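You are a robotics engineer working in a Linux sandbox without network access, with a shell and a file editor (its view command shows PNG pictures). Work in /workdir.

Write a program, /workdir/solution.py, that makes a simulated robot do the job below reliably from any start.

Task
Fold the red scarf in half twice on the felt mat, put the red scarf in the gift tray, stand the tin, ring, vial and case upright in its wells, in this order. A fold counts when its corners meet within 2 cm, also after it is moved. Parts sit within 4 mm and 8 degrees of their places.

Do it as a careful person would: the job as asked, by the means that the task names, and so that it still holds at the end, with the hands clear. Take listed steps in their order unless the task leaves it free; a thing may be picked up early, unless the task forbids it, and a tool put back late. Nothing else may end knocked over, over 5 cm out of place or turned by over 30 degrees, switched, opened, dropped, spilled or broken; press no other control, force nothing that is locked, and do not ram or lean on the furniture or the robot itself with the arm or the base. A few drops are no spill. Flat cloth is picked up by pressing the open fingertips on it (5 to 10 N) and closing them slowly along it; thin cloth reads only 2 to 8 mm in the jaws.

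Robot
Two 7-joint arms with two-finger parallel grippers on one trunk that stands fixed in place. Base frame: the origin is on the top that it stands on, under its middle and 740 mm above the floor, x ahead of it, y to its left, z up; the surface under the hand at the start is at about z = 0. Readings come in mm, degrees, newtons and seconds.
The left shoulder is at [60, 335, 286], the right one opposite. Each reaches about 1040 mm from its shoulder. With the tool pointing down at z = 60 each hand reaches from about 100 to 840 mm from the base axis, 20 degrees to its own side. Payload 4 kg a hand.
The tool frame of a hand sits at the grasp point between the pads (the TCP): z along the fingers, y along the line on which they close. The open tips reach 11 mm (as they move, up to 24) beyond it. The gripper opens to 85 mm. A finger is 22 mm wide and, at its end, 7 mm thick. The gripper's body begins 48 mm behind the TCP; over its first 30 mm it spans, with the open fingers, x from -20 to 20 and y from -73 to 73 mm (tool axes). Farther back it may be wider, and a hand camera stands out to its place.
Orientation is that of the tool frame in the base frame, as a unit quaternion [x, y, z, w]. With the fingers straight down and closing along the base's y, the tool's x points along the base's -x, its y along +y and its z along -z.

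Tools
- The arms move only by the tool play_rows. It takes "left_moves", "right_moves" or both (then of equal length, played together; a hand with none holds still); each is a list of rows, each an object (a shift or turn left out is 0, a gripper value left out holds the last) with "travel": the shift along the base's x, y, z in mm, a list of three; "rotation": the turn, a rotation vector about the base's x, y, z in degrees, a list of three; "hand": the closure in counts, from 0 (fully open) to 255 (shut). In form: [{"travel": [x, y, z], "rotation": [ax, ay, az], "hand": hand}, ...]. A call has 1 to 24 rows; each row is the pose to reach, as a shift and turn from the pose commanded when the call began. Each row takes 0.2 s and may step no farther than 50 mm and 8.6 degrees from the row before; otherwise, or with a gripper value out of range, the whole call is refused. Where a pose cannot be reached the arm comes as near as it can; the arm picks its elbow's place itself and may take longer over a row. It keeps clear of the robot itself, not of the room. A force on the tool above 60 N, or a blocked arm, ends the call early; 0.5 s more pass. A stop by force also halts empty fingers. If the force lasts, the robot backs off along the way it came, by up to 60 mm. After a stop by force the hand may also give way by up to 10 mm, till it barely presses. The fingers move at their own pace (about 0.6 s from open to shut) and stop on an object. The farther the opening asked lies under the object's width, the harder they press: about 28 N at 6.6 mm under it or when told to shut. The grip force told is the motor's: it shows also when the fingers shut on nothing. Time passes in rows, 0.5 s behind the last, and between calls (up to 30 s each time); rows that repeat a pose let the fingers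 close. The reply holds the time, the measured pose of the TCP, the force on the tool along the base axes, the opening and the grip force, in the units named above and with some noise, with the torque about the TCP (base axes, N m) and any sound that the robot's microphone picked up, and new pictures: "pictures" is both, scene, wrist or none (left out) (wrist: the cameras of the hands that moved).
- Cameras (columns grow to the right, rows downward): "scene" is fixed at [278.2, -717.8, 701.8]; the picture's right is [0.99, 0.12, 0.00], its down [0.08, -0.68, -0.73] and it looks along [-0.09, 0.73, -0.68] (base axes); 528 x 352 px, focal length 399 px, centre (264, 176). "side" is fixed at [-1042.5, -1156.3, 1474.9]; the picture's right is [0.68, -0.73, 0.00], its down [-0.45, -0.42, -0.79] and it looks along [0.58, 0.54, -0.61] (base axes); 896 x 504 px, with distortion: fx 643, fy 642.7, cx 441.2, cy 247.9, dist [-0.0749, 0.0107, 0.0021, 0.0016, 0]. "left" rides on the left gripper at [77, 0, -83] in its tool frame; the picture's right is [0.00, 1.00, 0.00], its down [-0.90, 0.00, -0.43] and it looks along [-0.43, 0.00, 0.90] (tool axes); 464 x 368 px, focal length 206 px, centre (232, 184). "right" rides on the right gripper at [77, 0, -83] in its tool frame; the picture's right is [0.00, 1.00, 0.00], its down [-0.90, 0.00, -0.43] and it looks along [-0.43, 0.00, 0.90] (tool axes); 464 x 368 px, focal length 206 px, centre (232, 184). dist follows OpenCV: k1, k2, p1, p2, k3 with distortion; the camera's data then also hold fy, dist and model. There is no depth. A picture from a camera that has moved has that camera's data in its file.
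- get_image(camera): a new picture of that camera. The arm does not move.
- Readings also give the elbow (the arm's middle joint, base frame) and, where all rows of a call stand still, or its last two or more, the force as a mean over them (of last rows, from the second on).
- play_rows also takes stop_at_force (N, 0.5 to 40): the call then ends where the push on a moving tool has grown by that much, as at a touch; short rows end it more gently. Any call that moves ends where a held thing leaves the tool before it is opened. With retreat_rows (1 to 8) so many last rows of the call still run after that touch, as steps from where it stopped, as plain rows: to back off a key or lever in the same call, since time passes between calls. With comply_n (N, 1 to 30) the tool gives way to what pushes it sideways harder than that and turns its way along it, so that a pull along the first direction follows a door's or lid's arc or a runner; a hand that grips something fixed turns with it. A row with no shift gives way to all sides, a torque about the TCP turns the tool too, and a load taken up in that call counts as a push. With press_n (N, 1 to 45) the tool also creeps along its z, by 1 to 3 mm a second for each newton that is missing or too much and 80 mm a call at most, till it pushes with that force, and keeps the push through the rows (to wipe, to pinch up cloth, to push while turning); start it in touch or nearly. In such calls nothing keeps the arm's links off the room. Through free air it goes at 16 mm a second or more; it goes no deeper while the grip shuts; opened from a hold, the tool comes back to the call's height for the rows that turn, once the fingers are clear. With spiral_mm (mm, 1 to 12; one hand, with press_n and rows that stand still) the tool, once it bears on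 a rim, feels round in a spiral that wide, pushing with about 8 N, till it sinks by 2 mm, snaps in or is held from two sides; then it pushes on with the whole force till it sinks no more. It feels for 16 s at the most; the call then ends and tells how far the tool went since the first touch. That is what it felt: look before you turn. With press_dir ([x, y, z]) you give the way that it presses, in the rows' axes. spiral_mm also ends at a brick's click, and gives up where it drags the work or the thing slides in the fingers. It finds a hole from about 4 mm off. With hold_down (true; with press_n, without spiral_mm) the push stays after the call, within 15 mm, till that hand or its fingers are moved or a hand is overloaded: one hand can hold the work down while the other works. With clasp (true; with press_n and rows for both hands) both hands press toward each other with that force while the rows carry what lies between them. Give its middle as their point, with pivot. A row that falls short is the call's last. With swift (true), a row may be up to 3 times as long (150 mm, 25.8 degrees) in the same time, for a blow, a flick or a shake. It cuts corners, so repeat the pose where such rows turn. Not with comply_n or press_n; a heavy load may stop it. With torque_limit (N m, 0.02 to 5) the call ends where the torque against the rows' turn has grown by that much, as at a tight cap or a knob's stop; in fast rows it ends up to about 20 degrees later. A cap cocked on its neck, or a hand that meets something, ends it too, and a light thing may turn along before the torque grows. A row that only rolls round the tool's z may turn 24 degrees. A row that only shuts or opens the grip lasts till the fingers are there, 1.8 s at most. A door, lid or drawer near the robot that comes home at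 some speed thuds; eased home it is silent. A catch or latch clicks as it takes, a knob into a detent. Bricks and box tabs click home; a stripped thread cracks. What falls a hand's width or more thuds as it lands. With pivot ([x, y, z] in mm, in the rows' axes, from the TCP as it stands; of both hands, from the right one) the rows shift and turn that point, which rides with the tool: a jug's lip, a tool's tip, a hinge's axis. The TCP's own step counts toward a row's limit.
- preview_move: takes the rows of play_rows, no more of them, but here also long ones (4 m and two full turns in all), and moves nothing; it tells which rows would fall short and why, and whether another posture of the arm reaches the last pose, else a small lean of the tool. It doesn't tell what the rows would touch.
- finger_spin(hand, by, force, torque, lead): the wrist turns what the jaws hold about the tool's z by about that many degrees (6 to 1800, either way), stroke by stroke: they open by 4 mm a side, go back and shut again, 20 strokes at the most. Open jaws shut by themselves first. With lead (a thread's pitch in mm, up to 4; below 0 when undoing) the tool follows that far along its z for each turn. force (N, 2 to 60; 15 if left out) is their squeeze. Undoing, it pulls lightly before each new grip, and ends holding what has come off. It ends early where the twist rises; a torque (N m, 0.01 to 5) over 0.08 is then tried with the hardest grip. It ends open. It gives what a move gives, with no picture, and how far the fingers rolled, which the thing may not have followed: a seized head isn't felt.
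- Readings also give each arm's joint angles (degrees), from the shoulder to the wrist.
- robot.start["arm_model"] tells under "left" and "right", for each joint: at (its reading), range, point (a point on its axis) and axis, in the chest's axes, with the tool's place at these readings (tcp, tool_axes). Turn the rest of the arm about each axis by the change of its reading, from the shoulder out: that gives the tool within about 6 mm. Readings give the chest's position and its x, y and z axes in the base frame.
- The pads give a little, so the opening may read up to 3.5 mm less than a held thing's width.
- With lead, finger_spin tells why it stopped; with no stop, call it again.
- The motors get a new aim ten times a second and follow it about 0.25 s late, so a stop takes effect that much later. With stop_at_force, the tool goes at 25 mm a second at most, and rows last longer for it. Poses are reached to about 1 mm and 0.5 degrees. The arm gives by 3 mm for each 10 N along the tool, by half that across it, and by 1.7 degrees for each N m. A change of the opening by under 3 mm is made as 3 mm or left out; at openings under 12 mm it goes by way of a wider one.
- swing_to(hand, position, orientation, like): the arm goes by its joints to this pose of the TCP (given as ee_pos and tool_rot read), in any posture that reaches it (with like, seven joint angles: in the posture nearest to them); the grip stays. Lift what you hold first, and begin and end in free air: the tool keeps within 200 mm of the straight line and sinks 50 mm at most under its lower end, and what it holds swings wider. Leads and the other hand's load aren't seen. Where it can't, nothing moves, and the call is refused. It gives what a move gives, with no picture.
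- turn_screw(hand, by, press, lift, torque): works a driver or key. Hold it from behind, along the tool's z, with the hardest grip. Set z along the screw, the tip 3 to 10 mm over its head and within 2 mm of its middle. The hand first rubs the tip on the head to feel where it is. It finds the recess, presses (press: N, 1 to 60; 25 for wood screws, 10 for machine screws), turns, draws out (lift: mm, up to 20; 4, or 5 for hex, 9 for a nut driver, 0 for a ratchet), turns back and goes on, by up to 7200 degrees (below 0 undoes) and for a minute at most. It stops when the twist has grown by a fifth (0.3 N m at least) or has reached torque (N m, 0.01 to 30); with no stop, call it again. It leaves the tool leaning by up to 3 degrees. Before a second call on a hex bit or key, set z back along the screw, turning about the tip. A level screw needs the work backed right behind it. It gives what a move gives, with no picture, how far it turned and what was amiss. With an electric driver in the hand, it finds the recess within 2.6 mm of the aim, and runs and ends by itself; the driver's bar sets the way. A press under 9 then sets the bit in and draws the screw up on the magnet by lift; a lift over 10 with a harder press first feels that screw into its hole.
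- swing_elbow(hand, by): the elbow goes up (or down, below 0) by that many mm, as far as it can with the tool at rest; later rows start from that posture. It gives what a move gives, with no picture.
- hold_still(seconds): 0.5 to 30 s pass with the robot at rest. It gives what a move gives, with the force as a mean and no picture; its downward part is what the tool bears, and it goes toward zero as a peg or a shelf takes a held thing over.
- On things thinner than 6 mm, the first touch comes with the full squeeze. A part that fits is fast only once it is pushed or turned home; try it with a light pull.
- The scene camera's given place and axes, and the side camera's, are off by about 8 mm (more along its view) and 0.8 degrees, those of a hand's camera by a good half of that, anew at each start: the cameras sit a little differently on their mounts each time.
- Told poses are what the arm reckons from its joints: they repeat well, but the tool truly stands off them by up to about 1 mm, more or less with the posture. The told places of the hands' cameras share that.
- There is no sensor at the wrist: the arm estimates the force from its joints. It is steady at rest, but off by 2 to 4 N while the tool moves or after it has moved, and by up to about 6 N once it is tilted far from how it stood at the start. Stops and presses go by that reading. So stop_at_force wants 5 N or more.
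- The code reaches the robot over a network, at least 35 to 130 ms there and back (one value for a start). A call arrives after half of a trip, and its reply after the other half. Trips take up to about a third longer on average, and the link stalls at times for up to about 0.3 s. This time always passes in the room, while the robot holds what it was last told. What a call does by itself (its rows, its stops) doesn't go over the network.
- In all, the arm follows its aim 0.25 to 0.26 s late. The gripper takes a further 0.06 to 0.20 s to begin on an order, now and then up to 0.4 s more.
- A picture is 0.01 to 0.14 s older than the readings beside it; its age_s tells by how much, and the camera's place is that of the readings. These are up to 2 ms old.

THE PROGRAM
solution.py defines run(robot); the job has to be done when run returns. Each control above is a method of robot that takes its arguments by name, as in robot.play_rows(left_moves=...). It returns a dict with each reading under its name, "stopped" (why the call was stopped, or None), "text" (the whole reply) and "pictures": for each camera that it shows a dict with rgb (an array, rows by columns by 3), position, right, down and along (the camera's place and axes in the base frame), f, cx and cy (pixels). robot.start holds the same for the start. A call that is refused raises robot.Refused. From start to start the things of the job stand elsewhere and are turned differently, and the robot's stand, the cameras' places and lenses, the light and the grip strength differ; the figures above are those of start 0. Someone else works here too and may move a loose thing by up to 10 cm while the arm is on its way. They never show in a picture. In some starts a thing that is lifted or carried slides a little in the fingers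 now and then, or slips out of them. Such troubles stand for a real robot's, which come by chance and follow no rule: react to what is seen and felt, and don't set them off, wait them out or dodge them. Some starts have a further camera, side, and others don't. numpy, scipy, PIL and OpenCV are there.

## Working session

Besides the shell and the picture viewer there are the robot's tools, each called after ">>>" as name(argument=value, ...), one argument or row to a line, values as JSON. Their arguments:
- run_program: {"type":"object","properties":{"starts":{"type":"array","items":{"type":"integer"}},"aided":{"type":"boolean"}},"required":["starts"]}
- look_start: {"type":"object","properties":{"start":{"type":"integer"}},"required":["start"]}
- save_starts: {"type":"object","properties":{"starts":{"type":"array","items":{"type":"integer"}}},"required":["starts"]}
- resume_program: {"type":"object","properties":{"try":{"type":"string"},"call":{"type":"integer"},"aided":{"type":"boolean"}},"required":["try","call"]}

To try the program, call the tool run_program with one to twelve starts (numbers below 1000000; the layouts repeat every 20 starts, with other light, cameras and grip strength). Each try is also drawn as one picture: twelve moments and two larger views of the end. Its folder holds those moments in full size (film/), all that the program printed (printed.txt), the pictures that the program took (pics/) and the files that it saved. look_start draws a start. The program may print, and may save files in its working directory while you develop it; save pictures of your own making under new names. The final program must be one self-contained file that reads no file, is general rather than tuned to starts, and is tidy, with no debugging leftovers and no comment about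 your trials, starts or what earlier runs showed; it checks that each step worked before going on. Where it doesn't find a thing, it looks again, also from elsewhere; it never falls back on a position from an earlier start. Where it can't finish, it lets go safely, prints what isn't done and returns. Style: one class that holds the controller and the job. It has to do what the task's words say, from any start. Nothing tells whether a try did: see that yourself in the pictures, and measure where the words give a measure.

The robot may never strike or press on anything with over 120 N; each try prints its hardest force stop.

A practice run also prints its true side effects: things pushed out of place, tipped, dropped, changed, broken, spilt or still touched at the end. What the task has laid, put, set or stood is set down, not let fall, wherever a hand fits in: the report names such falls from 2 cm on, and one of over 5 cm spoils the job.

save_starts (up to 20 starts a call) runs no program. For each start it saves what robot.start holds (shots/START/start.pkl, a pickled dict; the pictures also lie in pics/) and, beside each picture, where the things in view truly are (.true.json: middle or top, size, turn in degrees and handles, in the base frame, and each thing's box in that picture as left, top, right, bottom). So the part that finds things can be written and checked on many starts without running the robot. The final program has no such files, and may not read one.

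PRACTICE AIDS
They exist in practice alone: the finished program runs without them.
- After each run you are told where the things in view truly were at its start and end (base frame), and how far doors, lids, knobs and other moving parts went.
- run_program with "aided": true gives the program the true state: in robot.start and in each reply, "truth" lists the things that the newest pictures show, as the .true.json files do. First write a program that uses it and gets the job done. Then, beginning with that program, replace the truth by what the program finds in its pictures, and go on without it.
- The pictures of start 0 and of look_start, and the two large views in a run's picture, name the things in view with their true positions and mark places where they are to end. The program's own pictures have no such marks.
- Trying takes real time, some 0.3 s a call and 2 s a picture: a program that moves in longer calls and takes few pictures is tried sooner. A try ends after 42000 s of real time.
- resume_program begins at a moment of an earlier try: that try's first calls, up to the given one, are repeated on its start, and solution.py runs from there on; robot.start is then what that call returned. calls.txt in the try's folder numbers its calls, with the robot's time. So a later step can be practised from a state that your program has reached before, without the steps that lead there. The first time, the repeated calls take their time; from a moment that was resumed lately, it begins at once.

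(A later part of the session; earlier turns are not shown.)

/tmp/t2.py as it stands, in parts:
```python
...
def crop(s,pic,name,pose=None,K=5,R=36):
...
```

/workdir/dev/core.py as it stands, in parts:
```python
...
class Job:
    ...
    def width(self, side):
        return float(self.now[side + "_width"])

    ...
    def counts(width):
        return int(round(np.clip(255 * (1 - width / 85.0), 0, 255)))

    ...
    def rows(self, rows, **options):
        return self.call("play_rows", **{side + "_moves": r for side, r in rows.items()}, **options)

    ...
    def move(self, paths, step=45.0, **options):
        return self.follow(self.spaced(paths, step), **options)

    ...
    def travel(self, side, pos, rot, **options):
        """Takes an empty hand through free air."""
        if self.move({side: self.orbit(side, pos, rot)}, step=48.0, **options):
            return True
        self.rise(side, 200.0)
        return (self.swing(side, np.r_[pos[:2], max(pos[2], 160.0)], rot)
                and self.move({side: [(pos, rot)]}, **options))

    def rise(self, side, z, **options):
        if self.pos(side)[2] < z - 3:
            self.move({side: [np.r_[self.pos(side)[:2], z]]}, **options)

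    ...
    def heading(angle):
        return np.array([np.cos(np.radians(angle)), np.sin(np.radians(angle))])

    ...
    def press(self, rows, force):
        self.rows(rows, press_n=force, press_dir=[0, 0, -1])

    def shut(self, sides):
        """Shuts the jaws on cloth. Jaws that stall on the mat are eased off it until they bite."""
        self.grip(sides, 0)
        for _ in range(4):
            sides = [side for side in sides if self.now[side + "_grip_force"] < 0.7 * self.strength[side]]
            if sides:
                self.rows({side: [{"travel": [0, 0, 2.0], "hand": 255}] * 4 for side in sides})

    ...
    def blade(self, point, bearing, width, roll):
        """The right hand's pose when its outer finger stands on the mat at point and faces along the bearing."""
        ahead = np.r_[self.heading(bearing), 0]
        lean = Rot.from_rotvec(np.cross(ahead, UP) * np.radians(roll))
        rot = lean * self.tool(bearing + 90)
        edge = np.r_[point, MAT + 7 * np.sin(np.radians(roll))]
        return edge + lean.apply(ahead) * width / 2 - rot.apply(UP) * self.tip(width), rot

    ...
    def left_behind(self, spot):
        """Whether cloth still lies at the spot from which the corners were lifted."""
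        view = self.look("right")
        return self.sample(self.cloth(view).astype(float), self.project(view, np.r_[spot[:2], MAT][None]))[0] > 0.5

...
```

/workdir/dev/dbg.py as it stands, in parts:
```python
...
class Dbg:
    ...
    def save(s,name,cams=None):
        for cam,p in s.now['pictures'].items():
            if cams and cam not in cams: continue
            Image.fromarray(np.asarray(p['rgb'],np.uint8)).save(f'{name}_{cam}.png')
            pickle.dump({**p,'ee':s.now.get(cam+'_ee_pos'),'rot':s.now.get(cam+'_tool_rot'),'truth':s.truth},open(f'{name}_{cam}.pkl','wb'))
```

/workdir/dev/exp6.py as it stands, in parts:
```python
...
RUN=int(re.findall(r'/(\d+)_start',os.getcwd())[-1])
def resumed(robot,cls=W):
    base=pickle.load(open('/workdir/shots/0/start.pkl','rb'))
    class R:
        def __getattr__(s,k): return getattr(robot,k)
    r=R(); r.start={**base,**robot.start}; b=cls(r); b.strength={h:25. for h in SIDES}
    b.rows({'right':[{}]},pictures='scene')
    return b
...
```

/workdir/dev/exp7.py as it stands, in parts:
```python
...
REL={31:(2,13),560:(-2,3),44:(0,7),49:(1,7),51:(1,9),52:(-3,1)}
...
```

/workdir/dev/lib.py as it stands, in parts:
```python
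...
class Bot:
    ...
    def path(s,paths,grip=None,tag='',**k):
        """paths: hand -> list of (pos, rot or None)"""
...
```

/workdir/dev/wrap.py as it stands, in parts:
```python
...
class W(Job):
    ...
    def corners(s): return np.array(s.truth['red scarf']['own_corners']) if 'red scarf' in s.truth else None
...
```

```bash
cd /workdir; for r in 114 115 116 117; do for f in runs/${r}_start*/log.txt; do grep '^R' $f; grep 'plough \]' $f | tail -2 | cut -c1-100; done; done
```

```text
R 49 B
R plough [[8,5],[5,1],[3,1],[0,-2]] z [6,4,4,4] max 11 top 35 op 0.22
R lifted 1 w2.4 [[-8,16],[36,-34],[-13,11],[-16,8]] z [56,7,55,55] max 83 top 84 op 0.22
[4 plough ] r10 t=123.1 r[445.4,-136.2,14.5] F[-2,-3,21] w85.6 g2 q[5,47,-32,109,39,36,-16] S[[473,-
[5 plough ] r33 t=126.8 r[421.6,-108.5,28.4] F[3,-3,21] w7.7 g2 q[11,44,-31,111,39,35,-22] S[[428,-1
R 49 A
R plough [[5,2],[7,0],[3,0],[0,-3]] z [11,4,5,11] max 10 top 42 op 0.22
R lifted 0 w1.9 [[0,2],[6,0],[-2,0],[-4,-2]] z [56,47,50,56] max 14 top 86 op 0.17
[4 plough ] r7 t=123.6 r[460.4,-151.0,20.5] F[4,-7,14] w68.0 g7 q[-3,50,-36,104,33,40,-5]
[5 plough ] r30 t=127.6 r[416.1,-101.9,28.6] F[4,-2,21] w4.5 g2 q[13,43,-29,111,36,34,-20] S[[418,-1
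R 51 B
R plough [[10,8],[1,-2],[-2,-4],[4,1]] z [17,4,4,6] max 21 top 41 op 0.21
R lifted 1 w1.9 [[-4,18],[32,-36],[-16,6],[-10,11]] z [66,10,53,54] max 86 top 89 op 0.22
[4 plough ] r9 t=118.0 r[443.2,-52.1,14.5] F[-5,-3,20] w85.7 g2 q[15,50,-32,100,37,41,-22]
[5 plough ] r39 t=121.7 r[419.4,-24.3,28.3] F[2,-3,20] w7.2 g3 q[21,48,-31,101,36,41,-27] S[[428,-19
R 51 A
R plough [[11,3],[4,-5],[0,-7],[6,-1]] z [8,4,5,7] max 15 top 39 op 0.21
R lifted 1 w1.9 [[-6,17],[34,-37],[-17,7],[-11,13]] z [58,6,55,57] max 85 top 89 op 0.21
[4 plough ] r7 t=118.3 r[459.5,-68.5,19.8] F[5,-9,15] w67.7 g8 q[7,52,-36,98,32,43,-12]
[5 plough ] r28 t=122.8 r[415.4,-19.4,28.2] F[6,-3,19] w6.7 g4 q[23,47,-29,101,34,40,-26] S[[422,-17
```

```bash
cd /workdir; cat >> dev/exp7.py <<'E'
def stepwise(s,table,name=''):
    corner=s.corners()[0,:2]-REL[START]; inward=s.heading(135); side=s.heading(225)
    st=np.array([(*(corner+r[0]*inward),135.,r[1],r[2]) for r in table])
    start,rot=s.blade(st[0,:2],*st[0,2:]); s.rise('right',60.)
    s.travel('right',start+35*UP,rot,grip=st[0,3]); s.move({'right':[(start+1.5*UP,rot)]}); s.press({'right':[{}]*5},12.)
    for a,b in zip(st,st[1:]):
        start,rot=s.blade(a[:2],*a[2:]); rows=[]
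        for q in np.linspace(a,b,int(np.ceil((np.abs(b-a)/(6,6,7,8,3)).max()))+1)[1:]:
            pos,turn=s.blade(q[:2],*q[2:]); rows.append({'hand':s.counts(q[3]),'travel':(pos-start).tolist(),'rotation':np.degrees((turn*rot.inv()).as_rotvec()).tolist()})
        s.rows({'right':rows},press_n=12.,press_dir=[0,0,-1],pictures='wrist')
        R=s.ori('right'); w=s.width('right'); y=R.apply([0,1,0]); y*=np.sign(y[:2]@inward)
        face=s.pos('right')+R.apply(UP)*s.tip(w)-y*w/2; C=s.corners()
        log('R',name,'run',round((face[:2]-corner)@inward),'w',w,'roll',round(np.degrees(np.arcsin(y[2])),1),'facez',round(face[2],1),'ahead',ri((C[:,:2]-face[:2])@inward),'lat',ri((C[:,:2]-face[:2])@side),'z',ri(C[:,2]),'top',s.truth['red scarf']['top_z'])
    s.shut(['right']); spot=s.pos('right')
    s.move({'right':[spot+np.r_[inward*run,up] for run,up in ((3,15),(20,40),(55,55))]},step=15.); s.left_behind(spot)
E
cat > solution.py <<'E'
import sys; sys.path.insert(0,'/workdir/dev')
from exp7 import *
def run(robot):
    r=8 if RUN%2==0 else 3
    stepwise(resumed(robot),[(-6,64,r),(14,64,r),(28,64,r),(44,64,r),(60,48,r),(76,32,max(r,5)),(88,20,4),(102,6,0)])
E
```

```text
(no output)
```

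>>> resume_program(
  try="109_start49",
  call=52,
  aided=true,
)

```text
start 49: the program ran to its end; ended at 143 s after 15 calls; force stops 0; side effects: neckerchief is still touched; picture: runs/118_start49/film.png
truly, at the start (base frame, mm): red scarf middle [350.0, -97.0, 3.0], its own corners [[170.0, 83.0, 3.0], [170.0, -277.0, 3.0], [530.0, -277.0, 3.0], [530.0, 83.0, 3.0]], 100% lying open; felt mat top [410.0, -77.0, 3.0], turned 90.0 degrees; gift tray top [242.0, -487.0, 4.0], turned 90.0 degrees; hair pin tin middle [11.0, -748.0, 13.0], turned 102.0 degrees; wooden scarf ring middle [230.0, -786.0, 13.0], turned 177.0 degrees; glitter vial middle [86.0, -677.0, 21.0], turned -39.0 degrees; brooch case middle [464.0, -746.0, 15.0], turned -91.0 degrees; small wicker basket middle [462.0, -536.0, 20.0], turned -96.0 degrees; gift tray middle [242.0, -527.0, 15.0], turned -90.0 degrees
truly, at the end (base frame, mm): red scarf middle [359.0, -54.0, 29.0], its own corners [[363.0, -47.0, 58.0], [414.0, -100.0, 8.0], [358.0, -51.0, 55.0], [355.0, -54.0, 55.0]], 20% lying open; felt mat top [410.0, -77.0, 3.0], turned 90.0 degrees; gift tray top [242.0, -487.0, 4.0], turned 90.0 degrees; hair pin tin middle [11.0, -748.0, 13.0], turned 102.0 degrees; wooden scarf ring middle [230.0, -786.0, 13.0], turned 177.0 degrees; glitter vial middle [86.0, -677.0, 21.0], turned -39.0 degrees; brooch case middle [464.0, -746.0, 15.0], turned -91.0 degrees; folded teal t-shirt middle [295.0, 318.0, 31.0], turned -89.0 degrees; folded teal t-shirt middle [305.0, 322.0, 10.0], turned -91.0 degrees; teal t-shirt middle [598.0, 402.0, 40.0], its own corners (two of the hem, then the upper outer ends) [[519.0, 397.0, 9.0], [591.0, 406.0, 9.0], [647.0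, 304.0, 9.0], [543.0, 479.0, 9.0]], the middle of its top edge [682.0, 380.0, 13.0], 20% lying open; wicker basket middle [595.0, 393.0, 45.0], turned -90.0 degrees
```

>>> resume_program(
  try="109_start49",
  call=52,
  aided=true,
)

```text
start 49: the program ran to its end; ended at 142 s after 15 calls; force stops 0; side effects: neckerchief is still touched; picture: runs/119_start49/film.png
truly, at the start (base frame, mm): red scarf middle [350.0, -97.0, 3.0], its own corners [[170.0, 83.0, 3.0], [170.0, -277.0, 3.0], [530.0, -277.0, 3.0], [530.0, 83.0, 3.0]], 100% lying open; felt mat top [410.0, -77.0, 3.0], turned 90.0 degrees; gift tray top [242.0, -487.0, 4.0], turned 90.0 degrees; hair pin tin middle [11.0, -748.0, 13.0], turned 102.0 degrees; wooden scarf ring middle [230.0, -786.0, 13.0], turned 177.0 degrees; glitter vial middle [86.0, -677.0, 21.0], turned -39.0 degrees; brooch case middle [464.0, -746.0, 15.0], turned -91.0 degrees; small wicker basket middle [462.0, -536.0, 20.0], turned -96.0 degrees; gift tray middle [242.0, -527.0, 15.0], turned -90.0 degrees
truly, at the end (base frame, mm): red scarf middle [355.0, -49.0, 29.0], its own corners [[379.0, -29.0, 80.0], [419.0, -105.0, 3.0], [357.0, -51.0, 56.0], [353.0, -56.0, 80.0]], 20% lying open; felt mat top [410.0, -77.0, 3.0], turned 90.0 degrees; gift tray top [242.0, -487.0, 4.0], turned 90.0 degrees; hair pin tin middle [11.0, -748.0, 13.0], turned 102.0 degrees; wooden scarf ring middle [230.0, -786.0, 13.0], turned 177.0 degrees; glitter vial middle [86.0, -677.0, 21.0], turned -39.0 degrees; brooch case middle [464.0, -746.0, 15.0], turned -91.0 degrees; folded teal t-shirt middle [295.0, 318.0, 31.0], turned -89.0 degrees; folded teal t-shirt middle [305.0, 322.0, 10.0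], turned -91.0 degrees; teal t-shirt middle [598.0, 402.0, 40.0], its own corners (two of the hem, then the upper outer ends) [[519.0, 397.0, 9.0], [591.0, 406.0, 9.0], [647.0, 304.0, 9.0], [543.0, 479.0, 9.0]], the middle of its top edge [682.0, 380.0, 13.0], 20% lying open; wicker basket middle [595.0, 393.0, 45.0], turned -90.0 degrees
```

```bash
cd /workdir; for r in 118 119; do for f in runs/${r}_start*/log.txt; do grep '^R' $f; done; done; python3 - <<'E'
from PIL import Image
import glob
S=Image.new('RGB',(1600,1200))
for j,r in enumerate(['118','119']):
    for i,f in enumerate(sorted(glob.glob(f'/workdir/runs/{r}_start49/v*right.png'))):
        S.paste(Image.open(f).crop((122,100,342,265)).resize((400,300),Image.LANCZOS),((i%4)*400,(j*2+i//4)*300))
S.save('/tmp/s.png')
E
```

```text
R  run 5 w 66.4 roll 6.6 facez 4.4 ahead [1,0,1,3] lat [-4,-2,1,5] z [5,3,3,4] top 29.0
R  run 20 w 66.4 roll 6.6 facez 4.7 ahead [1,1,0,0] lat [-5,-3,2,5] z [5,3,3,4] top 29.0
R  run 36 w 66.4 roll 6.6 facez 4.7 ahead [1,1,1,1] lat [-5,-1,1,5] z [6,3,3,4] top 32.0
R  run 51 w 50.9 roll 6.4 facez 4.9 ahead [1,1,1,1] lat [-5,-2,2,5] z [6,3,3,4] top 40.0
R  run 68 w 33.9 roll 6.5 facez 4.7 ahead [2,2,1,2] lat [-6,-2,1,5] z [6,3,3,4] top 44.0
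R  run 85 w 19.2 roll 3.5 facez 4.1 ahead [2,0,1,1] lat [-6,-2,1,5] z [6,3,3,4] top 48.0
R  run 101 w 4.8 roll -0.1 facez 4.7 ahead [1,-3,1,1] lat [-5,-3,1,5] z [7,4,5,5] top 45.0
R lifted 1 w2.4 [[-10,16],[42,-37],[-14,12],[-18,9]] z [58,8,55,55] max 89 top 96 op 0.2
R  run 8 w 65.6 roll 1.4 facez 4.1 ahead [20,0,1,2] lat [-17,-2,1,4] z [8,3,3,8] top 30.0
R  run 21 w 65.9 roll 1.5 facez 4.3 ahead [27,0,1,1] lat [-23,-3,1,5] z [18,3,3,13] top 34.0
R  run 38 w 65.9 roll 1.4 facez 4.2 ahead [30,1,1,0] lat [-23,-2,1,5] z [21,3,3,19] top 37.0
R  run 52 w 50.4 roll 1.6 facez 4.7 ahead [18,1,5,1] lat [-24,-1,3,5] z [26,3,4,21] top 37.0
R  run 68 w 33.3 roll 3.4 facez 4.3 ahead [6,1,9,0] lat [-26,-1,2,4] z [28,3,6,22] top 38.0
R  run 84 w 19.5 roll 3.0 facez 4.1 ahead [1,0,1,0] lat [-28,-1,2,8] z [30,3,4,27] top 41.0
R  run 99 w 7.2 roll -0.5 facez 4.6 ahead [4,-4,2,2] lat [-29,-1,2,8] z [30,3,5,29] top 43.0
R lifted 1 w1.9 [[2,31],[42,-45],[-20,9],[-24,4]] z [80,3,56,80] max 115 top 94 op 0.2
```

View /tmp/s.png

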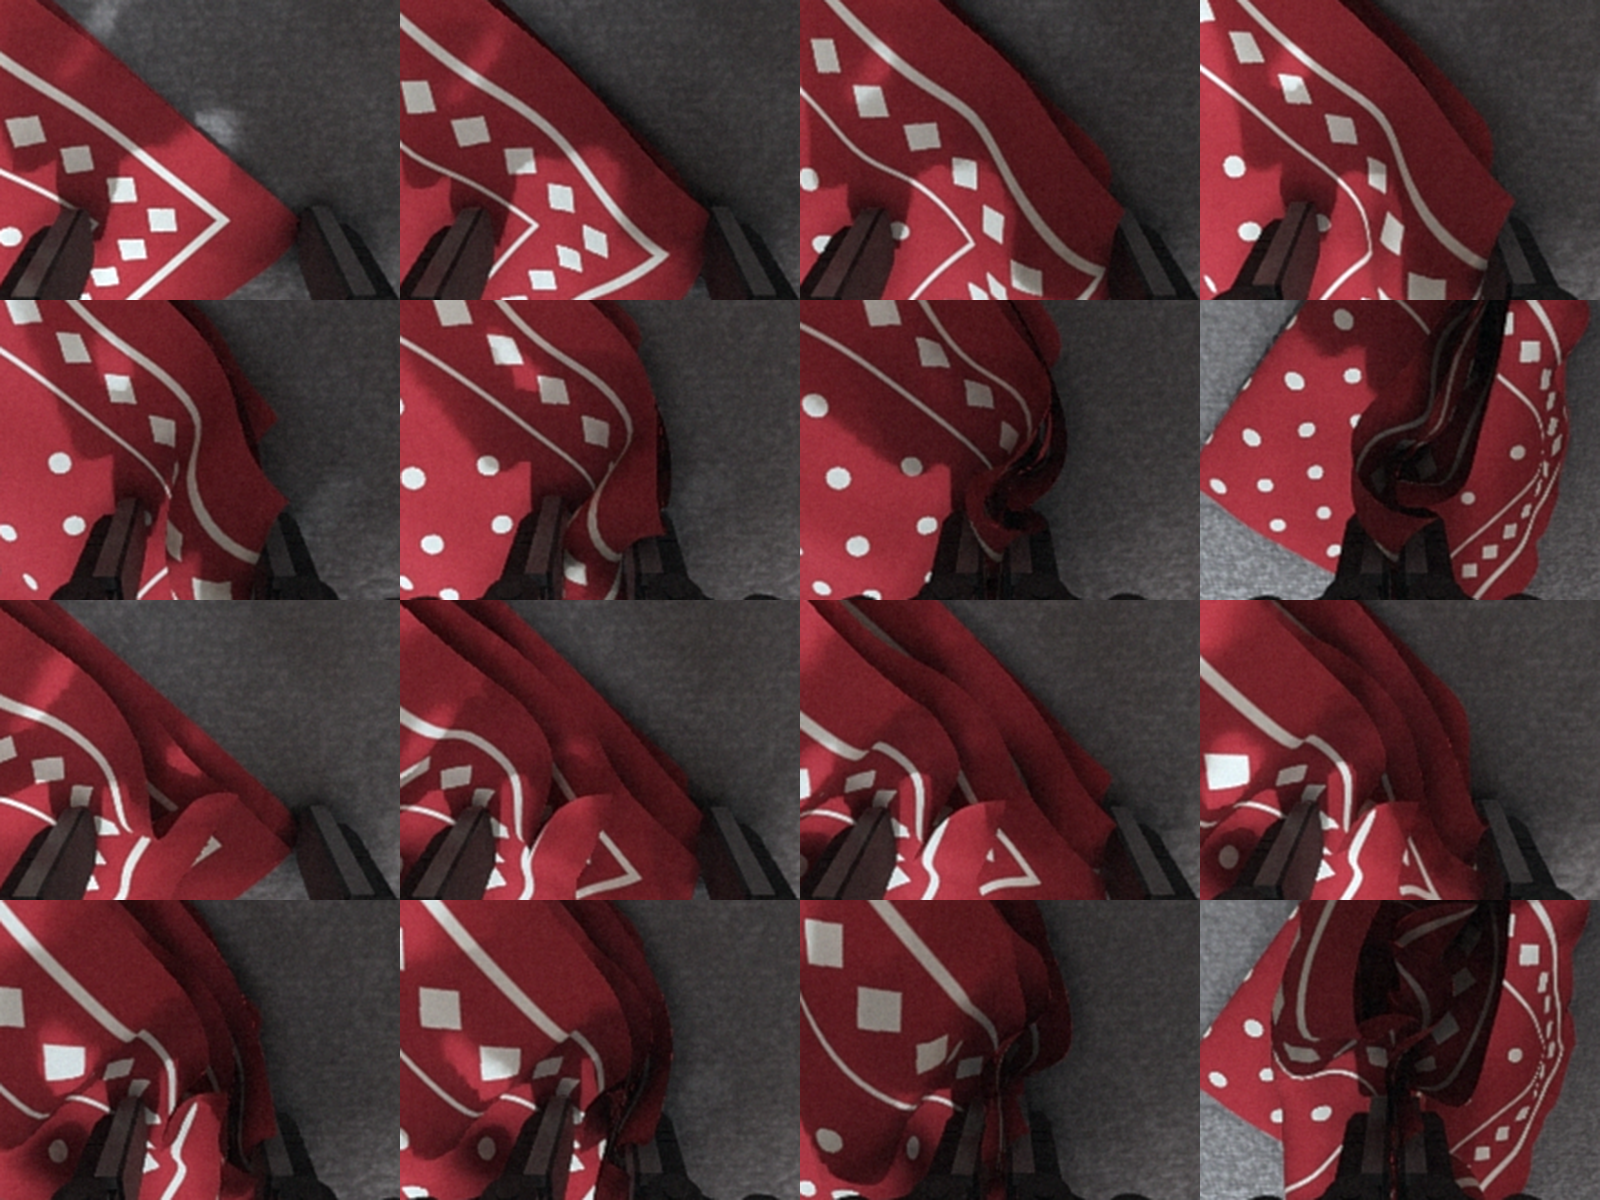

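```bash
cd /workdir; ls; ls dev; wc -l dev/p*.py
```

```text
an.py
cl.sh
dev
lg.py
pics
pl.sh
pred.py
runs
sheet.py
shots
solution.py
start0
tbl.py
tr.sh
MUJOCO_LOG.TXT
__pycache__
asym.py
base.py
build.py
core.py
core_057.py
crop.py
dbg.py
ds.py
ev.py
ev2.py
ev3.py
ev4.py
ex.py
exp.py
exp2.py
exp3.py
exp4.py
exp5.py
exp6.py
exp7.py
flips.py
fold.py
lib.py
mounts.pkl
p0_head.py
p1_motion.py
p2_vision.py
p3_cloth.py
p4_parts.py
pin.py
sim.py
sim2.py
t1.py
t2.py
t3.py
t4.py
t5.py
tc.py
tv1.py
vis0.py
viz.py
wrap.py
   71 dev/p0_head.py
  187 dev/p1_motion.py
  266 dev/p2_vision.py
  277 dev/p3_cloth.py
  252 dev/p4_parts.py
   11 dev/pin.py
 1064 total
```

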